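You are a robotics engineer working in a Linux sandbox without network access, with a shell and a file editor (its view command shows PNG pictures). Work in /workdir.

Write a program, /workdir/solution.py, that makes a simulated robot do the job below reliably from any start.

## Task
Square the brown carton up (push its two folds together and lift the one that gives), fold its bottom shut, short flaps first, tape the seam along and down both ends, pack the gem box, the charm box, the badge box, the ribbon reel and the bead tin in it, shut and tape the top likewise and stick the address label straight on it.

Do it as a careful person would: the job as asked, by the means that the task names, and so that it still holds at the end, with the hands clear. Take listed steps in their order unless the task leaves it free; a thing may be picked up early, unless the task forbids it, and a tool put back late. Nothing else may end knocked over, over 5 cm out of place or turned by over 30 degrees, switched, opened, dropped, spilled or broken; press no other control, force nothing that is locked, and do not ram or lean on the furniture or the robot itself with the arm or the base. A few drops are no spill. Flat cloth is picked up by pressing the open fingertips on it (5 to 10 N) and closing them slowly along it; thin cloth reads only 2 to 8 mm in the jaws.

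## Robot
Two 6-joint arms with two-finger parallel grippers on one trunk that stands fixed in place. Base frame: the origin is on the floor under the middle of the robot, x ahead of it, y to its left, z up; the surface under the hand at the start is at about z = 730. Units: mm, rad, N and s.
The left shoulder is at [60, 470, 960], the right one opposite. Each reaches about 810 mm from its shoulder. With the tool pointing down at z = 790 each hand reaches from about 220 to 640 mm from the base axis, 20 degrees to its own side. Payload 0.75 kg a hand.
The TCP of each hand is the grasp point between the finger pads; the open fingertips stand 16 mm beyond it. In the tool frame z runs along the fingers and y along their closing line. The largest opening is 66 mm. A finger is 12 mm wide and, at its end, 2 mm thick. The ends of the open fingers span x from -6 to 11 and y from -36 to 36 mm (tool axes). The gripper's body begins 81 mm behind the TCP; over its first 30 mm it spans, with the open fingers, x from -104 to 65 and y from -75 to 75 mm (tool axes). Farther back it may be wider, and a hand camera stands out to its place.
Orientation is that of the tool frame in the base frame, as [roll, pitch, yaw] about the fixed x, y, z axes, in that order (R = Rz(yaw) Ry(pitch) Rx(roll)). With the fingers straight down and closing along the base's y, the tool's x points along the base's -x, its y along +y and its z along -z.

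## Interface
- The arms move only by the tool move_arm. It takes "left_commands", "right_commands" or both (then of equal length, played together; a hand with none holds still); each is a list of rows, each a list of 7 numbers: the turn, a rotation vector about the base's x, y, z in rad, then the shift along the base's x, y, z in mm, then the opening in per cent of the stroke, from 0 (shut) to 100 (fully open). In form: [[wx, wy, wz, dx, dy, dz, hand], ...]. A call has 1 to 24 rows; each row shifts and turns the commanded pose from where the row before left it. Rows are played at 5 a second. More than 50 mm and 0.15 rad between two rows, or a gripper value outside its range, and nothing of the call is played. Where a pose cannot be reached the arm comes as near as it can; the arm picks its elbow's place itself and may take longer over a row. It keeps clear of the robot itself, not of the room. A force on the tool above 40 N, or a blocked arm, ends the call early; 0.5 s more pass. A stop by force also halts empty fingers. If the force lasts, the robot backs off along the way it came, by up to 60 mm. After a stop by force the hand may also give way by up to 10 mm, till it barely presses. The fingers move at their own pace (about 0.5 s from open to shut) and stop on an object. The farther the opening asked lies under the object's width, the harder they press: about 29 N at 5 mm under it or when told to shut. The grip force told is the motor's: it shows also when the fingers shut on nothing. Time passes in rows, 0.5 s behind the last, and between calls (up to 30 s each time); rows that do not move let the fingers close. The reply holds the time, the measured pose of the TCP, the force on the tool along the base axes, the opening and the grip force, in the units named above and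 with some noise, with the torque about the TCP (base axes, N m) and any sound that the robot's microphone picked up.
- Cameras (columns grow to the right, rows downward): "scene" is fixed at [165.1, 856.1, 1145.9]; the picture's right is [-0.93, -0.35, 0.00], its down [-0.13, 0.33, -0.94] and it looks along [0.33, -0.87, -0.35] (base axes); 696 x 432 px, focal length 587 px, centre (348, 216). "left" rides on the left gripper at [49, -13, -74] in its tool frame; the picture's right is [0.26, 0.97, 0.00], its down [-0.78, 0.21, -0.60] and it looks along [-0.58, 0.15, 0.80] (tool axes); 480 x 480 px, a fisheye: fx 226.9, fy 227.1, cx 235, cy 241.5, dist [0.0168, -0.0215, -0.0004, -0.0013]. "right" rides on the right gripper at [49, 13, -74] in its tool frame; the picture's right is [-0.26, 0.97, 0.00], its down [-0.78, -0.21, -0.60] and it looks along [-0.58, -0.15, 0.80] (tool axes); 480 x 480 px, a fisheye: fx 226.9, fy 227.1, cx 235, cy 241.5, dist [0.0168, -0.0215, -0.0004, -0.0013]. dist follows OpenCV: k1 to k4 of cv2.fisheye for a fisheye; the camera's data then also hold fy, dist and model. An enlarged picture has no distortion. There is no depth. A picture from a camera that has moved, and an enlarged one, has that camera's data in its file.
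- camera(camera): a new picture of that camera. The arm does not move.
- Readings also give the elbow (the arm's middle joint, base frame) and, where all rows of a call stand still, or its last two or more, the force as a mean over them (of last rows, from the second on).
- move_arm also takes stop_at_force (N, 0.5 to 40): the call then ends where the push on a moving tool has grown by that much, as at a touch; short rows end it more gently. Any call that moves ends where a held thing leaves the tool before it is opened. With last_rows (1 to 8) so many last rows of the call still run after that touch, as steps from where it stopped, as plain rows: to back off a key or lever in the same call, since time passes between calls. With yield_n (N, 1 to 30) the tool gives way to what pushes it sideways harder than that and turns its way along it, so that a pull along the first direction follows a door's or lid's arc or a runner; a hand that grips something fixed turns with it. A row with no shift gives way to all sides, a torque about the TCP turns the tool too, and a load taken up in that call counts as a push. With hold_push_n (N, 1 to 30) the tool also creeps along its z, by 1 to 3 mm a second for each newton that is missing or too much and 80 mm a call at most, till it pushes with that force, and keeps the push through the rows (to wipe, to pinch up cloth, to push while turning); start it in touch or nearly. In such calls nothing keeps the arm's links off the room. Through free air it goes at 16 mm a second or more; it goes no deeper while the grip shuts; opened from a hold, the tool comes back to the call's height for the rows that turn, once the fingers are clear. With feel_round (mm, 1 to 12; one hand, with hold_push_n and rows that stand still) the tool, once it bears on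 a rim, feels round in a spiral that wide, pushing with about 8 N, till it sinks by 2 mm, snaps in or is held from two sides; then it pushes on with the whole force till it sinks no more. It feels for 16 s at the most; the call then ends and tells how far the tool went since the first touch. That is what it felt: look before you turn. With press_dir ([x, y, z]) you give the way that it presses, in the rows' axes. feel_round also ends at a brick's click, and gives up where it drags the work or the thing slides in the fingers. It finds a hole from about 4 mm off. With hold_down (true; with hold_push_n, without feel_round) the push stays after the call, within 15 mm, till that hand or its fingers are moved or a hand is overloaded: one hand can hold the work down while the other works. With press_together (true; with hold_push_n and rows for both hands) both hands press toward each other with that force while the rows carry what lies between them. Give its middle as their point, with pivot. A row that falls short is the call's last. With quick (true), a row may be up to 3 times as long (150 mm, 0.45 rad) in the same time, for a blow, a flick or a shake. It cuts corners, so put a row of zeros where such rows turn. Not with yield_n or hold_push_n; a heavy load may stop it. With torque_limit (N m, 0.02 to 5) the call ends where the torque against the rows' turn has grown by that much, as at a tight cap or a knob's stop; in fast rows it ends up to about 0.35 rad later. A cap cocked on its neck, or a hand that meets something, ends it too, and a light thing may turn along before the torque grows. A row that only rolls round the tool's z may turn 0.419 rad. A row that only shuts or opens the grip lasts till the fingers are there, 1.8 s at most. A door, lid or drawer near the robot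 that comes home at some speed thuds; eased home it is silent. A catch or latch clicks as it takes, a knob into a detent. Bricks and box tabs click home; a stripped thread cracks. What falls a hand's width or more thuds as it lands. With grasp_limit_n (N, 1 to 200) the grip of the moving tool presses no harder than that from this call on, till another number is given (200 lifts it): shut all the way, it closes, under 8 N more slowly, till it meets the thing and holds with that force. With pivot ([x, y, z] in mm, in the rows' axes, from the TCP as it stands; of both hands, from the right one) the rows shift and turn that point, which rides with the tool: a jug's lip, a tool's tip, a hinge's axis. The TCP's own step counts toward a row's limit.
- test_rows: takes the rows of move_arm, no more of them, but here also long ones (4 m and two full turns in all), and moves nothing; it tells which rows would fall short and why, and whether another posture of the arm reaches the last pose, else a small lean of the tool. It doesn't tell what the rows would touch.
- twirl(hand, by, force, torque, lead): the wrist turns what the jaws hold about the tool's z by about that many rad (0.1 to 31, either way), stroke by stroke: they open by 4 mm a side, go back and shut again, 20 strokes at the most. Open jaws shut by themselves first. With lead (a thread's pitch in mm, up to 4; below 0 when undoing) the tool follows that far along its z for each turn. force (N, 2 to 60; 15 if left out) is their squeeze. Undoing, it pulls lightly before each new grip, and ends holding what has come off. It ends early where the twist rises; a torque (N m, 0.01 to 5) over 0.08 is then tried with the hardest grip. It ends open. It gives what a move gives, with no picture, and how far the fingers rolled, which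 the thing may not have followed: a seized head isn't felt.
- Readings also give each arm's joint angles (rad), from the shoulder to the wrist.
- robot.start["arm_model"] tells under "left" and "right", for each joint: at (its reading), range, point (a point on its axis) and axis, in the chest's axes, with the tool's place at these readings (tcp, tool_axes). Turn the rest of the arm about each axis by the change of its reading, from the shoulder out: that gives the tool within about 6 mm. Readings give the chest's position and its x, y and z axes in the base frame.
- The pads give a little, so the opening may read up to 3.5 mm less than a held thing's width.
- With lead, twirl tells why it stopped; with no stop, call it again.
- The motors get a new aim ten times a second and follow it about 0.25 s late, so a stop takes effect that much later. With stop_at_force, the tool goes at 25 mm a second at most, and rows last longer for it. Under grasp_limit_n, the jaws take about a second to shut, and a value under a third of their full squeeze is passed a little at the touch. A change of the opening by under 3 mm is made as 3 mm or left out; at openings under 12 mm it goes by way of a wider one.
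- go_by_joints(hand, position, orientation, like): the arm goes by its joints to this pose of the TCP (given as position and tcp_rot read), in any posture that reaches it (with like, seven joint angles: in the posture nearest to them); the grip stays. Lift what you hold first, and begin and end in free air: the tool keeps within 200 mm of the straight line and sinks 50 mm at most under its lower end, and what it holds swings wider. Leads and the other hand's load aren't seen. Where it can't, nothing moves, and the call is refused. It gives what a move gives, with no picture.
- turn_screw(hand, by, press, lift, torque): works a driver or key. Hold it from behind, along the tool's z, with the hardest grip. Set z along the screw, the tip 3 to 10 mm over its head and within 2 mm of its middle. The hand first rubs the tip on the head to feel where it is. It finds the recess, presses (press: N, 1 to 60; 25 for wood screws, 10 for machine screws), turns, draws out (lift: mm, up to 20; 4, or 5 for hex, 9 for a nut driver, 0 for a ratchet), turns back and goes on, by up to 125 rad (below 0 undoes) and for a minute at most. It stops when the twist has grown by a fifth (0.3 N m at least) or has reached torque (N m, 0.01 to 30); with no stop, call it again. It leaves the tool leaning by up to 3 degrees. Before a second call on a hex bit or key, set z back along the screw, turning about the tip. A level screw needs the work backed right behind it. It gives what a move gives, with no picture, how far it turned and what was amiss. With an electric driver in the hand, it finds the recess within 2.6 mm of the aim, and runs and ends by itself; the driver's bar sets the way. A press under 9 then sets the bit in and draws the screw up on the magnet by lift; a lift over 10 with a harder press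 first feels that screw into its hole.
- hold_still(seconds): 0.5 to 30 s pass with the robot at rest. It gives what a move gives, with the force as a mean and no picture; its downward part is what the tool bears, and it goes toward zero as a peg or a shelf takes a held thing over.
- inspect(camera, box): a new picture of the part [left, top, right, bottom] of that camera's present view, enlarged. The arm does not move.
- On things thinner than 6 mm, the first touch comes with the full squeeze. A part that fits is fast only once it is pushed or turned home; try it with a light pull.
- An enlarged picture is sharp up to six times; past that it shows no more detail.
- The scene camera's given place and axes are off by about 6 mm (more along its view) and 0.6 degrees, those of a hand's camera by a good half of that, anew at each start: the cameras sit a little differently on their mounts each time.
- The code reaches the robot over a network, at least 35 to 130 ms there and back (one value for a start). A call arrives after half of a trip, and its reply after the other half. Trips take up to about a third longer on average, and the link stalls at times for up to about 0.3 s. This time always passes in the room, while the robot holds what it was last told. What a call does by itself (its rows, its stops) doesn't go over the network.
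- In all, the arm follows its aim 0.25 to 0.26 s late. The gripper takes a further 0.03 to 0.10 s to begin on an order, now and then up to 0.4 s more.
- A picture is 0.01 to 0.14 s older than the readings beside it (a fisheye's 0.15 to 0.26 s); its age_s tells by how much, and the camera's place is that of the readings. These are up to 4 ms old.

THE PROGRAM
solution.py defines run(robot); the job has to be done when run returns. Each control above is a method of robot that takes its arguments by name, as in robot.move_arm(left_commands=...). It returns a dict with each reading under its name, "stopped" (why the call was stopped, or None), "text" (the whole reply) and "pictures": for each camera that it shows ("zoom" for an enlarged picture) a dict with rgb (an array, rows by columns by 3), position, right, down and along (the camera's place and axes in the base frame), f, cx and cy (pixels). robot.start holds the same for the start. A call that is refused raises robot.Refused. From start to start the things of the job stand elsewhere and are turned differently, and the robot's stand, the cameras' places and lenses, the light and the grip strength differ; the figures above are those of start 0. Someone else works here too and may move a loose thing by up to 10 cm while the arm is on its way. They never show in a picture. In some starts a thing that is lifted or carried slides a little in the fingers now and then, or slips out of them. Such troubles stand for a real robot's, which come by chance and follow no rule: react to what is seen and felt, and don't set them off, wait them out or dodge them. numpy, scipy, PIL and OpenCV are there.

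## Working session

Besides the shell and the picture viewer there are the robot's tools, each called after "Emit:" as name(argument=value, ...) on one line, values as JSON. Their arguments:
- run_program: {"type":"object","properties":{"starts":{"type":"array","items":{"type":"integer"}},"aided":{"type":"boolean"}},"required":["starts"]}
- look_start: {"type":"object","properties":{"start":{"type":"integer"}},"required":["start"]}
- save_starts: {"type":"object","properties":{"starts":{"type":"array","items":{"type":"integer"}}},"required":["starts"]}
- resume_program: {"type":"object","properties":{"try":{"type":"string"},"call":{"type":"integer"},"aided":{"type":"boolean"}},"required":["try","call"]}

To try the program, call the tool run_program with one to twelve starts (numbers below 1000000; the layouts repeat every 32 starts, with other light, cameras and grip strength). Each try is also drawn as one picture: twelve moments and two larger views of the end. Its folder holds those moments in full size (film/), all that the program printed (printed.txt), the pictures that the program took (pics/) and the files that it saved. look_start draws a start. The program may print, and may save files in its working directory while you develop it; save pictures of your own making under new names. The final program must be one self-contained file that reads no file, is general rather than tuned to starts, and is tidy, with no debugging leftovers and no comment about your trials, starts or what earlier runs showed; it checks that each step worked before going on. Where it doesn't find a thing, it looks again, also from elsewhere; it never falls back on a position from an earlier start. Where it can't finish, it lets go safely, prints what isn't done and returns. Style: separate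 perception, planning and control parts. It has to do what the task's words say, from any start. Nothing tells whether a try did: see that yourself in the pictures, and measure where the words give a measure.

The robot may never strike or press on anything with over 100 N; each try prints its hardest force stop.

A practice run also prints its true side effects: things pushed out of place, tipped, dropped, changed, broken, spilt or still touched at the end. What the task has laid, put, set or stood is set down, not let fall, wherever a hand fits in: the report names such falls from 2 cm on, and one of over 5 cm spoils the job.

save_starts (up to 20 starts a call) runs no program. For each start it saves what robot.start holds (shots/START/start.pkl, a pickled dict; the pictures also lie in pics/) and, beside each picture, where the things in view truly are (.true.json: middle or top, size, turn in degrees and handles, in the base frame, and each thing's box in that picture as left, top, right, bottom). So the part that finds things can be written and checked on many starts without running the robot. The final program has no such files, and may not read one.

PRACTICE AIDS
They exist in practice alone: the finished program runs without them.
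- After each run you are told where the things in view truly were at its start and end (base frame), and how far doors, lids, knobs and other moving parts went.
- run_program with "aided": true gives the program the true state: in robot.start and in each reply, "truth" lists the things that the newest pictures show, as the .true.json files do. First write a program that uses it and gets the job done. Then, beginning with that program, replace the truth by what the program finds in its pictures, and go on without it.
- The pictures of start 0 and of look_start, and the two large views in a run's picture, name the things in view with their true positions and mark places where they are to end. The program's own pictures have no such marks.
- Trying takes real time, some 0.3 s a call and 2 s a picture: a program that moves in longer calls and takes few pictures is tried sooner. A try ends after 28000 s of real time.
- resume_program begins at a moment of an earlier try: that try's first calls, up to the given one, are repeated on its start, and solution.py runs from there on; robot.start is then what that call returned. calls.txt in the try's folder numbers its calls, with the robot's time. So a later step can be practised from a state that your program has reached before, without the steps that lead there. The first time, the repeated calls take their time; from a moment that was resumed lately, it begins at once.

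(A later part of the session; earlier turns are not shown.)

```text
truly, at the end (base frame, mm): brown carton middle [380.0, -82.0, 777.0], turned 154.0 degrees; address label middle [403.0, -42.0, 825.0], turned 64.0 degrees; brown carton front top flap middle [396.0, -48.0, 823.0], turned to 90.3 degrees (shut 90.0, open 0.0); brown carton right top flap middle [347.0, 20.0, 819.0], turned to 90.0 degrees (shut 90.0, open 0.0); brown carton left top flap middle [479.0, -46.0, 819.0], turned to 90.0 degrees (shut 90.0, open 0.0); brown carton back top flap middle [429.0, 22.0, 823.0], turned to 90.2 degrees (shut 90.0, open 0.0); brown carton right wall middle [312.0, 36.0, 777.0], turned to 89.3 degrees (shut 90.0, open 0.0); red tape gun middle [481.0, -201.0, 759.0], turned -3.0 degrees; brown carton back wall middle [446.0, 57.0, 777.0], turned to 90.7 degrees (shut 90.0, open 0.0); label feeder middle [572.0, -343.0, 767.0], turned -65.0 degrees
truly, parts that move: brown carton back bottom flap turns from 90 (shut) to 0 (open) degrees: 0 at the start, -1.6 to 90.4 on the way, 90 at the end; brown carton back wall turns from 90 (shut) to 0 (open) degrees: 178 at the start, 45 to 178 on the way, 90.7 at the end; brown carton front bottom flap turns from 90 (shut) to 0 (open) degrees: 0 at the start, -0.6 to 90.5 on the way, 90 at the end; brown carton left wall turns from 90 (shut) to 0 (open) degrees: 2 at the start, 2 to 94.7 on the way, 89.3 at the end; brown carton left top flap turns from 90 (shut) to 0 (open) degrees: 0 at the start, 0 to 153.6 on the way, 90 at the end; brown carton left bottom flap turns from 90 (shut) to 0 (open) degrees: 0 at the start, 0 to 156 on the way, 89.7 at the end; brown carton back top flap turns from 90 (shut) to 0 (open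) degrees: 0 at the start, 0 to 90.4 on the way, 90.2 at the end; brown carton front top flap turns from 90 (shut) to 0 (open) degrees: 0 at the start, -2.4 to 90.4 on the way, 90.3 at the end
== survey 85 (cpu 15) [405 187  15   2]
   table 729.2 E 241 gun [ 449.9 -182.2] label [ 546.4 -358.4   24.1] shares [ 9.4  9.2  8.2  9.9 10.   9.8  9.  10. ]
== square 148 (cpu 4) [465 166  -3  91]
spot [355 -15 156  36  14  14  19  30  36  66  55  54   7  37]
== stand 184 (cpu 15) [354 -13 156  87]
spot [355 -15 156  36  14  14  19  30  36  66  55  54   7  37]
   short [ 2.   1.9 -2.3] [-6.2  3.1  1.5]
   [193] STOP stopped in row 1 (right hand): the held thing left the tool <shut_carton:2265 fold_short_flaps:2107>
   gun 0.84 [ 0.5 -1.5  2.8]
   tape + + + + + + + + + + + + + + + + + 131 128 132 127
== tape 299 (cpu 11) [351 -29 154  88]
turn [361.3  16.4] -8.85
== turn 331 (cpu 9) [365  13  48  92]
spot [405  30 135 109  49  26  48]
== pack 519 (cpu 4) [409  29 134  91]
spot [415   0 152  96  11  12  50  25  11  29  35  70]
   short [ 2.2  1.8 -1.8] [-3.8  2.5  1.7]
   [553] STOP stopped in row 3 (right hand): the held thing left the tool <shut_carton:2265 fold_short_flaps:2107>
   gun 0.92 [ 0.9 -0.8  0.4]
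   tape + + + + + + + + + + + + + + + 130 134
== tape2 661 (cpu 8) [411 -13 152  91]
label -20.0 25.0 1 19.9
   label [ 1.   1.3 -0.2 18.9] 0.91
   label on top [-4.3 30.6  0.6]
== label 716 (cpu 1) [414 -16 153  91]
```

```bash
cd /workdir; wc -l src/*.py; ls runs | tail -15; tail -3 /tmp/mem.txt; cat dev/mk2.sh; cat dev/clean.py; nproc; free -m
```

```text
   204 src/a_kin.py
   307 src/b_shapes.py
   125 src/c_cam.py
   111 src/d_cal.py
   239 src/e_see.py
   121 src/g_route.py
   393 src/h_plan.py
   228 src/k_ctl.py
   198 src/m_crew.py
   519 src/n_job.py
  2445 total
092_start29
092_start4
093_start15
093_start23
093_start29
094_start34
094_start36
094_start37
094_start40
094_start42
094_start52
094_start53
094_start54
094_start58
094_start63
15:36:41 339 0.16
15:37:01 363 0.25
15:37:21 360 0.18
#!/bin/bash
# mk2.sh STOPSTEP [extra files]
cd /workdir/dev; stop=$1; shift; (cat /workdir/src/[a-y]_*.py harness.py "$@"; echo "_STOP = '$stop'") > /workdir/solution.py; python3 -m py_compile /workdir/solution.py
import glob, re, sys
src = ''.join(open(f).read() for f in sorted(glob.glob('/workdir/src/[a-y]_*.py')))
out = ''.join(l for l in src.splitlines(True) if not re.match(r'\s*(note|log|_tr|_tg|_in)\(', l))
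compile(out, 'solution.py', 'exec')
open(sys.argv[1] if len(sys.argv) > 1 else '/workdir/solution.py', 'w').write(out)
2
               total        used        free      shared  buff/cache   available
Mem:            3984         350        3655          13         204        3633
Swap:              0           0           0
```

```bash
cd /workdir; cat src/h_plan.py
```

```text
# ---------------------------------------------------------------- planning: hand poses for the flat carton
def other(side):
    return 'right' if side == 'left' else 'left'


def above(T, height):
    return shift(0, 0, height) @ T


def drawn_back(T, length):
    return T @ shift(0, 0, -length)


def drag_pose(C, side, height):
    """Shut fingertips over one half of the flat carton at C."""
    s = SIDE[side]
    spot = (0, 60, 7.5 + height) if s > 0 else (0, -170, 10.5 + height)
    return C @ tip_at(frame((0, -s * sn(30), -cs(30)), (-s, 0, 0)), spot, (-4, 0, 16))


def ledge_pose(C, height):
    """The left fingertips over the rim of the lower layer that stands out from under the upper one."""
    return C @ tip_at(frame((sn(43), 0, -cs(43)), (1, 0, 0)), (-116.5, -10, BOARD + height))


def ledge_way_out(C):
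    return [drawn_back(ledge_pose(C, 15), 25), above(drawn_back(ledge_pose(C, 15), 25), 60)]


def fold_pose(C, wall, out=0.0):
    """The right fingertips on the fold that rises, pushing it a little ahead of the angle `wall`."""
    r = 2 * SHORT - np.interp(wall, (2, 40, 75, 100), (2, 4, 4, 8))
    y = np.interp(wall, (30, 70, 100), (9, 4, 0)) - LONG - 4 - r * cs(wall) - out
    tilt = np.interp(wall, (90, 130), (25, 40))
    return C @ tip_at(frame((0, sn(tilt), -cs(tilt)), (1, 0, 0)), (-60, y, 2 + r * sn(wall)), (7, 0, 16))


def squaring_spot(world):
    """Where the flat carton is to be squared; None if it can stay where it lies."""
    carton, solids = world.carton, world.solids(world.carton)
    body = apply(inv(carton.T), points_of(carton.solids()))

    def margins(C):
        yield apply(C, body)[:, 0].min() - world.edge + 10
        yield clearance(swept([blend(carton.T, C, t) for t in (0.5, 0.75, 1)], body), solids) + 5
        yield margin('left', [ledge_pose(C, 0), *ledge_way_out(C)], solids, hand_points(0))
        yield margin('right', [fold_pose(C, 2, 30)] + [fold_pose(C, a) for a in (2, 45, 90, 132)], solids, hand_points(40)) + 5

    here = min(margins(carton.T)) if abs(carton.x[2]) < 18 else -np.inf
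    options = by_cost(around(490, 60, 15), around(carton.x[1], 120, 15), around(0, 12, 6))
    best, least = choose([on_table(*o, carton.x[3]) for o in options], margins, 20)
    return None if here >= min(least - 10, 10) else best


# ---------------------------------------------------------------- planning: hand poses for the flaps and the tape
# K is the standing carton's middle, with x along the seam to the left and y toward the right arm.
def on_flap(half, hinge, bend, r):
    """How far out and how high a fingertip is that bears on a flap."""
    return half + BOARD / 2 - r * sn(bend) + BOARD * cs(bend), hinge + r * cs(bend) + BOARD * sn(bend)


def end_pose(K, side, inward, up, across=26.0, tilt=20.0):
    """A hand astride an end wall: the middle between its fingertips, from the short flap's hinge."""
    s = SIDE[side]
    R = frame((0, s * sn(tilt), -cs(tilt)), (-s, 0, 0))
    return K @ tip_at(R, (s * (LONG + BOARD / 2 - inward), s * across, SHORT_HINGE + up))


def short_flap_path(K, side):
    """The open hand comes from outside a short flap and lays it over with its inner finger. That leans, and bears on
    the flap's edge at first; it is led so that it always pushes on the middle, since the carton would shear."""
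    places = [(-75, 55, 26, 34), (-59, 49, 26, 34)]
    for bend in range(0, 81, 10):
        inward, up = on_flap(-BOARD / 2, 0, bend, 49)
        places.append((-inward - 34, up, np.interp(bend, (10, 35), (26, 15)), np.interp(bend, (0, 30), (34, 20))))
    return [end_pose(K, side, *place) for place in places]


def short_flap_exit(K, side):
    return [end_pose(K, side, 15, 25), end_pose(K, side, -25, 50), end_pose(K, side, -75, 55, 26, 34)]


def left_on_top(K, x, y, up):
    return K @ tip_at(frame((-sn(45), 0, -cs(45)), (0, -1, 0)), (x, y, LONG_HINGE + up))


def anvil_path(K):
    """The left hand comes astride the far long flap and sets a finger against the wall under it."""
    return [left_on_top(K, 150, -65, 90), left_on_top(K, 80, -65, 10), left_on_top(K, 80, -56, 1)]


def near_flap_pose(K, bend, out=0.0, up=0.0, x=45.0):
    y, z = on_flap(SHORT, LONG_HINGE, bend, 62 - bend / 7.5)
    return K @ tip_at(frame((0, -sn(35), -cs(35)), (1, 0, 0)), (x, y + out, z + up))


def far_flap_pose(K, bend, out=0.0, up=0.0):
    y, z = on_flap(SHORT, LONG_HINGE, bend, 55)
    return left_on_top(K, 45, -y - out, z - LONG_HINGE + up)


def hold_pose(K, up):
    """The left hand's two fingertips on the two long flaps."""
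    return left_on_top(K, 55, 0, BOARD + up)


def side_hold_pose(K, up):
    """The shut left hand on the far half of the top, out of the gun's way."""
    return K @ tip_at(rz(37) @ frame((0, sn(45), -cs(45)), (-1, 0, 0)), (-10, -50, TOP + up), (-4, 0, 16))


GUN_TAKEN = pose(frame((sn(40), 0, -cs(40)), (0, -1, 0)), (-48, -17.5, -7))
GUN_HELD = inv(pose(frame((sn(50), 0, -cs(50)), (0, -1, 0)), (-48, -17.5, -9)))


def roller_pose(K, held, s, z, lean, leeway=0):
    """The hand that holds the gun with the middle of its roller over a place of the seam; it leans less by up to
    `leeway` degrees where the arm is too short."""
    a, b = vec(-sn(lean), 0, -cs(lean)), vec(-cs(lean), 0, sn(lean))
    T = K @ pose(np.column_stack([a, b, np.cross(a, b)]), (s, 0, TOP + z)) @ shift(-Gun.ROLLER) @ inv(held)
    too_far = np.linalg.norm(drawn_back(T, HAND_LEN)[:3, 3] - shoulder('right')) > 596
    return roller_pose(K, held, s, z, lean - 1, leeway - 1) if too_far and leeway else T


# the roller's way: along the seam, above the top, and the gun's lean
UP_FAR_END = ((-160, 20, 25), (-150, -20, 5), (-140, -48, 0), (-124, -48, 0), (-124, -12, 2))
ONTO_TOP = ((-134, -12, 5), (-134, 24, 22), (-100, 24, 22), (-100, 12, 22))
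OFF_TOP = ((114, 12, 42), (120, 16, 48), (128, 12, 56), (130, 0, 62), (130, -10, 65))
DOWN_NEAR_END = ((124, -10, 65), (124, -32, 62), (124, -46, 57))
OFF_NEAR_END = ((148, -10, 50), (135, 40, 40))


def gun_path(G, solids):
    """The right hand's way down to the gun's handle, a little to its right where the room is tight; and the margin."""
    path = lambda y: [G @ shift(x, y, z) @ GUN_TAKEN for x, z in ((-20, 100), (-15, 50), (-15, 4), (0, 0))]
    aside, least = choose((0, -8, -16), lambda y: [margin('right', path(y), solids)], 12)
    return path(aside), least


def shutting_margins(world, K, rise):
    """How well the flaps can be shut and taped where the carton has its middle at K; the short ones turn it a little."""
    body = block((-114, 114), (-79, 79), (-rise, ON_FLAPS), K)
    solids = world.solids(world.carton)
    yield K[0, 3] - world.edge - 78
    yield clearance(body.points(), solids)
    open_ends = world.carton.bends[:2].max() < 25
    later = K @ pose(rz(open_ends * (-6 if rise == ON_FLAPS else -3)))
    rolling = [roller_pose(later, GUN_HELD, *p) for p in UP_FAR_END + ONTO_TOP + OFF_TOP + DOWN_NEAR_END + OFF_NEAR_END]
    with_gun = np.vstack([hand_points(20), apply(GUN_HELD, points_of(Gun.BODY))])
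    yield margin('right', rolling, world.solids(world.carton, world.gun), with_gun)
    shut = block((-114, 114), (-79, 79), (-rise, TOP), later)
    yield gun_path(world.gun.T @ Gun.MIDDLE, [shut])[1] + 3
    for side in SIDE if open_ends else ():
        yield margin(side, short_flap_path(K, side)[::2] + [end_pose(K, side, 15, -30), *short_flap_exit(K, side)], solids)
    yield margin('left', anvil_path(K) + [far_flap_pose(K, 0, 25), hold_pose(K, 0)], solids)
    yield margin('right', [near_flap_pose(K, 0, 25, 60), near_flap_pose(K, 0, 15), near_flap_pose(K, 90, x=-25)], solids)
    yield margin('left', [side_hold_pose(K, 60), side_hold_pose(K, 0)], solids)
    for side in SIDE if rise == ON_FLAPS else ():
        clamps = [later @ clamp_pose(side, 90, CLAMP[2, 3], tilt) for tilt in (27, 43)]
        yield max(margin(side, [drawn_back(T, 55), T], solids) for T in clamps) + 5


def shutting_spots(world, rise):
    options = by_cost(around(425, 70, 10), around(-60, 90, 15), around(148, 16, 4))
    return [on_table(*o, world.table + rise) for o in options]


def packing_spots(world):
    options = by_cost(around(420, 105, 15), around(30, 90, 15), around(135, 30, 7.5))
    return [on_table(*o, world.table + ON_BOTTOM) for o in options]


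# ---------------------------------------------------------------- planning: carrying and turning the carton
def kept_up(poses, body, table, height):
    """The poses, each raised so that the lowest point of a body is at a height above the table."""
    return [above(K, table + height - apply(K, body)[:, 2].min()) for K in poses]


def carrying(world, K1, lift, sides=tuple(SIDE)):
    """How to bring the carton's middle to K1 by one of its open flaps: the hand and its path."""
    carton, solids = world.carton, world.solids(world.carton)
    K0, parts = carton.K, carton.parts(carton.x)['brown'][:12]
    body = apply(inv(K0), points_of(carton.solids()))

    def plan(side, flap, turn, way, lean, along):
        end = K1 @ pose(rz(turn))
        middles = [K0, *kept_up([blend(K0, end, t) for t in np.linspace(0, 1, 9)], body, carton.x[3], lift), end]
        grip = inv(K0) @ parts[3 * flap + 1].T @ pose(frame((sn(lean), 0, -cs(lean)), (0, way, 0)), (along - 0.8 * lean, 0, 57))
        hands = [K @ grip for K in middles]
        return side, [drawn_back(hands[0], 60), *hands, drawn_back(hands[-1], 60)], middles

    def margins(option):
        side, hands, middles = plan(*option)
        yield 2 * clearance(apply(hands[1], hand_points(40)), parts[:3 * option[1]] + parts[3 * option[1] + 3:]) + 10
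        yield 2 * clearance(apply(hands[1], HAND_BODY), parts) + 10
        yield margin(side, hands)
        yield clearance(swept(hands), solids + [world.top]) + 5
        yield clearance(swept(middles[2:-1], body), solids) + 15

    options = by_cost([(side, 0) for side in sides], [(2, 0), (3, 0)], [(0, 0), (180, 0)], [(1, 0), (-1, 0)],
                      around(0, 50, 12.5), around(0, 30, 30))
    chosen, least = choose(options, margins, 25)
    return plan(*chosen)[:2], least


def clamp_pose(side, wall, level, tilt):
    """An open hand astride an upright edge of the carton, in the carton's axes."""
    s = SIDE[side]
    way = -s * vec(cs(35), -sn(35), 0)
    spot = s * vec(113.5 - 33 * sn(35) - SHORT * cs(wall), 33 * cs(35) - 78.25, 0) + level * UP
    corner = vec(7 if tilt > 0 else -4, 0, 16)
    return tip_at(frame(way, np.cross(way, UP)), spot) @ shift(corner) @ pose(ry(-tilt)) @ shift(-corner)


CLAMP = pose(rz(-28.4), (0, 0, -23))


class Lead:
    """The carton's way between two hands that press on opposite upright edges of it, and the hands' ways."""

    def __init__(self, carton, middles, tilts, level, lift):
        self.middles, self.lift = middles, lift
        self.body = apply(inv(carton.K), points_of(carton.solids()))
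        self.hands = {s: [K @ clamp_pose(s, carton.wall, level, tilt) for K, tilt in zip(middles, tilts)] for s in SIDE}

    def margins(self, world):
        solids = world.solids(world.carton)
        yield self.middles[-1][0, 3] - world.edge - 55
        yield clearance(swept(self.middles[1:], self.body) + self.lift * UP, solids) + 10
        for s in SIDE:
            first, *_, last = hands = self.hands[s]
            path = [drawn_back(first, 55), first, *(above(T, self.lift) for T in hands[::2]), last, drawn_back(last, 55)]
            yield margin(s, path, solids + [world.top])


def turning_over(world):
    """Half a turn about the line between two opposite upright edges; and its margin."""
    carton, steps = world.carton, np.linspace(0, 1, 13)
    K = carton.K
    body = apply(inv(K), points_of(carton.solids()))

    def lead(x, y, axis, tilt):
        middles = [blend(K @ CLAMP, on_table(x, y, axis), t) @ pose(rx(180 * t)) @ inv(CLAMP) for t in steps]
        tilts = [(tilt if t < 0.5 else 35) * cs(180 * t) for t in steps]
        return Lead(carton, kept_up(middles, body, carton.x[3], 0), tilts, CLAMP[2, 3], 20)

    options = by_cost(around(K[0, 3] + 10, 40, 20), around(K[1, 3] + 45, 60, 20), around(100, 20, 10), around(35, 8, 8, 0.3))
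    return choose(itertools.starmap(lead, options), lambda way: way.margins(world), 12)


def sliding(world, K1):
    """A way to bring the standing carton's middle to K1 without its flaps; and its margin."""
    carton = world.carton
    level, lift = (CLAMP[2, 3], 8) if carton.rise == ON_FLAPS else (15, 0)
    middles = [blend(carton.K, K1, t) for t in np.linspace(0, 1, 7)]
    return choose([Lead(carton, middles, [tilt] * 7, level, lift) for tilt in (35, 45, 25, 55)], lambda way: way.margins(world), 15)


# ---------------------------------------------------------------- planning: packing
# along the seam, across it, and above the floor: all in the middle, out of the short flaps' swing
BERTHS = {'gem box': (-25, -20, 0), 'charm box': (25, 38, 0), 'ribbon reel': (26, -42, 0),
          'bead tin': (-6, -42, 28), 'badge box': (6, 29, 30)}


def berth(K, item):
    s, across, height = BERTHS[item.name]
    return K @ pose(rz(90 * np.sign(across)), (s, across, FLOOR + height))


def item_grip(item, lean):
    """The tool's pose in an item's axes: across its width, leaning along its length."""
    along = 0.3 * (item.length - item.width) * (BERTHS[item.name][2] == 0)
    return tip_at(frame((sn(lean), 0, -cs(lean)), (0, 1, 0)), (along + 4, 0, item.height - 13))


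def shaft(K, wall, bends):
    """The open carton's walls and flaps, thickened outward."""
    parts = carton_solids(K, wall, bends)
    return [block((-130, 130), (-BOARD / 2, 60), (p.low, p.high), p.T) for k, p in enumerate(parts) if k % 3 < 2]


def lowering_path(K, item, held, tilt, lean, inward, lift, nod):
    """The hand's way from above the rim to an item's berth, with the item tilted a little where that makes room.
    An item of the second row comes down beside its berth and is swung against the first row."""
    body, place = points_of(item.own_solids()), berth(K, item)
    low = kept_up([place @ pose(rx(tilt) @ ry(lean), (-inward, 0, 0))], body, place[2, 3], lift)[0]
    pivot = pose(K[:3, :3], low[:3, 3] + 120 * UP)
    beside = pivot @ pose(ry(-4 if BERTHS[item.name][0] > 20 else 0)) @ inv(pivot) @ low
    nod = rot(np.cross(UP, shoulder('left') - K[:3, 3]), nod)
    high = pose(nod @ beside[:3, :3], low[:3, 3] + 0.4 * (K[:3, 3] - low[:3, 3]))
    high = kept_up([high], body, K[2, 3] + ON_FLAPS, 15)[0]
    way = (high, blend(high, above(beside, 60), 0.5), *(above(beside, h) for h in (60, 34, 17, 2)), low)
    return [T @ inv(held) for T in way]


def lowering(carton, item, held, packed):
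    """The best such way for an item as it sits in the hand."""
    walls, hand = shaft(carton.K, carton.wall, carton.bends), hand_points(item.width + 8)
    body = apply(held, points_of(item.own_solids()))

    def room_in(option):
        way = lowering_path(carton.K, item, held, *option, 0)
        yield clearance(apply(way[-1], hand), walls)
        yield min(clearance(apply(way[-1], body), walls) + 3, clearance(apply(way[-1], hand), packed) + 6)
        yield clearance(swept(way[2:-1], hand), walls)

    lifts = [(2, 0), (7, 0.8), (12, 1.6), (16, 2.4)]
    chosen = choose(by_cost(around(0, 8, 4, 2), around(0, 10, 5), around(0, 4, 4), lifts), room_in, 6)[0]
    ways = [lowering_path(carton.K, item, held, *chosen, nod) for nod in (0, 12, 24)]
    return choose(ways, lambda way: [margin('left', way, [ROBOT_BODY])], 20)[0]


def packing_margins(world, K, taken=None, putting=True):
    """How well an item can be taken, and the next ones put in, where the carton has its middle at K."""
    yield K[0, 3] - world.edge - 55
    body = block((-114, 114), (-79, 79), (-ON_BOTTOM, ON_FLAPS), K)
    yield clearance(body.points(), world.solids(world.carton))
    for item in [item for item in world.items if item in world.loose][:2 * putting]:
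        way = lowering_path(K, item, inv(item_grip(item, 25)), 0, 0, 0, 10, 12)
        yield margin('left', way, [ROBOT_BODY])
    if taken and body.distance(taken.centre) < 150:
        yield picking(taken, world.solids(taken, world.carton) + [body])[2] - 6


def picking(item, solids):
    """The left hand's way down onto an item, the item's pose in the shut hand, and the margin."""

    def plan(yaw, lean, skew, tilt):
        grip = item_grip(item, lean)
        tip = shift(apply(grip, TIP))
        T = item.T @ pose(rz(yaw)) @ tip @ pose(rz(skew) @ rx(tilt)) @ inv(tip) @ grip
        return [drawn_back(T, 75), drawn_back(T, 25), T], inv(grip)

    def margins(option):
        way = plan(*option)[0]
        yield 5 * clearance(apply(way[-1], np.vstack(finger_points(STROKE))), item.solids())
        yield margin('left', way + [above(way[-1], 50)], solids) + 3

    home = heading(item.T[:3, 3] - shoulder('left')) - yaw_of(item.T)
    yaws = around(home, 180, 20, 0.5) if item.disc else [(0, 0), (180, 0)]
    loose = [[(0, 0)]] * 2 if item.disc else [around(0, 24, 8), around(0, 5, 5)]
    chosen, least = choose(by_cost(yaws, around(23, 8, 8), *loose), margins, 20)
    return *plan(*chosen), least


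# ---------------------------------------------------------------- planning: the label
def label_grip(yaw):
    """The tool's pose in the label's axes, with the fingertips just over its near end."""
    return tip_at(rz(yaw) @ frame((1, 0, 0), UP), (Label.HELD, -0.35 * yaw, 0))


def dipped(L, tilt):
    """A label's pose, tilted about the line at which it is held."""
    return L @ pose(ry(tilt), (Label.HELD, 0, 0)) @ shift(-Label.HELD, 0, 0)


def label_place(K, half):
    return K @ shift(0, 33 * half, TOP)


def labelling(world):
    """The right hand's yaw on the label, its tilt at the feeder and the half of the top for the label; and the margin."""
    K, L = world.carton.K, world.label.T @ shift(world.label.hub)
    solids = world.solids() + [world.top]
    rest = world.solids(world.label, world.carton) + [world.top]

    def margins(option):
        yaw, tilt, half = option
        take, lay = dipped(L, tilt) @ label_grip(yaw), dipped(label_place(K, half), 30) @ label_grip(yaw)
        yield margin('right', [drawn_back(take, 60), take, above(take, 120)], rest, hand_points(30))
        yield margin('right', [above(lay, 90), above(lay, 8), drawn_back(above(lay, 8), 50)], rest, hand_points(26))
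        yield clearance(swept([take, above(lay, 8)], HAND_BODY), solids) + 5

    options = by_cost(around(0, 50, 10), around(25, 10, 5, 0.3), [(1, 0), (-1, 0.2)])
    return choose(options, margins, 20)


def dabbing(world, place, mate):
    """A function that gives the shut left hand's pose at some height over a place along the label."""
    home = heading(place[:3, 3] - shoulder('left'))

    def dab(yaw, tilt):
        R = rz(home + yaw) @ frame((sn(tilt), 0, -cs(tilt)), (0, 1, 0))
        return lambda x, height: tip_at(R, apply(place, (x, 0, height)), (-4, 0, 16))

    def margins(option):
        at = dab(*option)
        yield margin('left', [at(42, 60), at(42, 0), at(-48, 0), at(-48, 60)], world.solids(world.carton, world.label))
        yield clearance(apply(at(42, 0), hand_points(0)), hand_solids(mate))

    return dab(*choose(by_cost(around(0, 40, 20), around(35, 20, 10)), margins, 25)[0])
```

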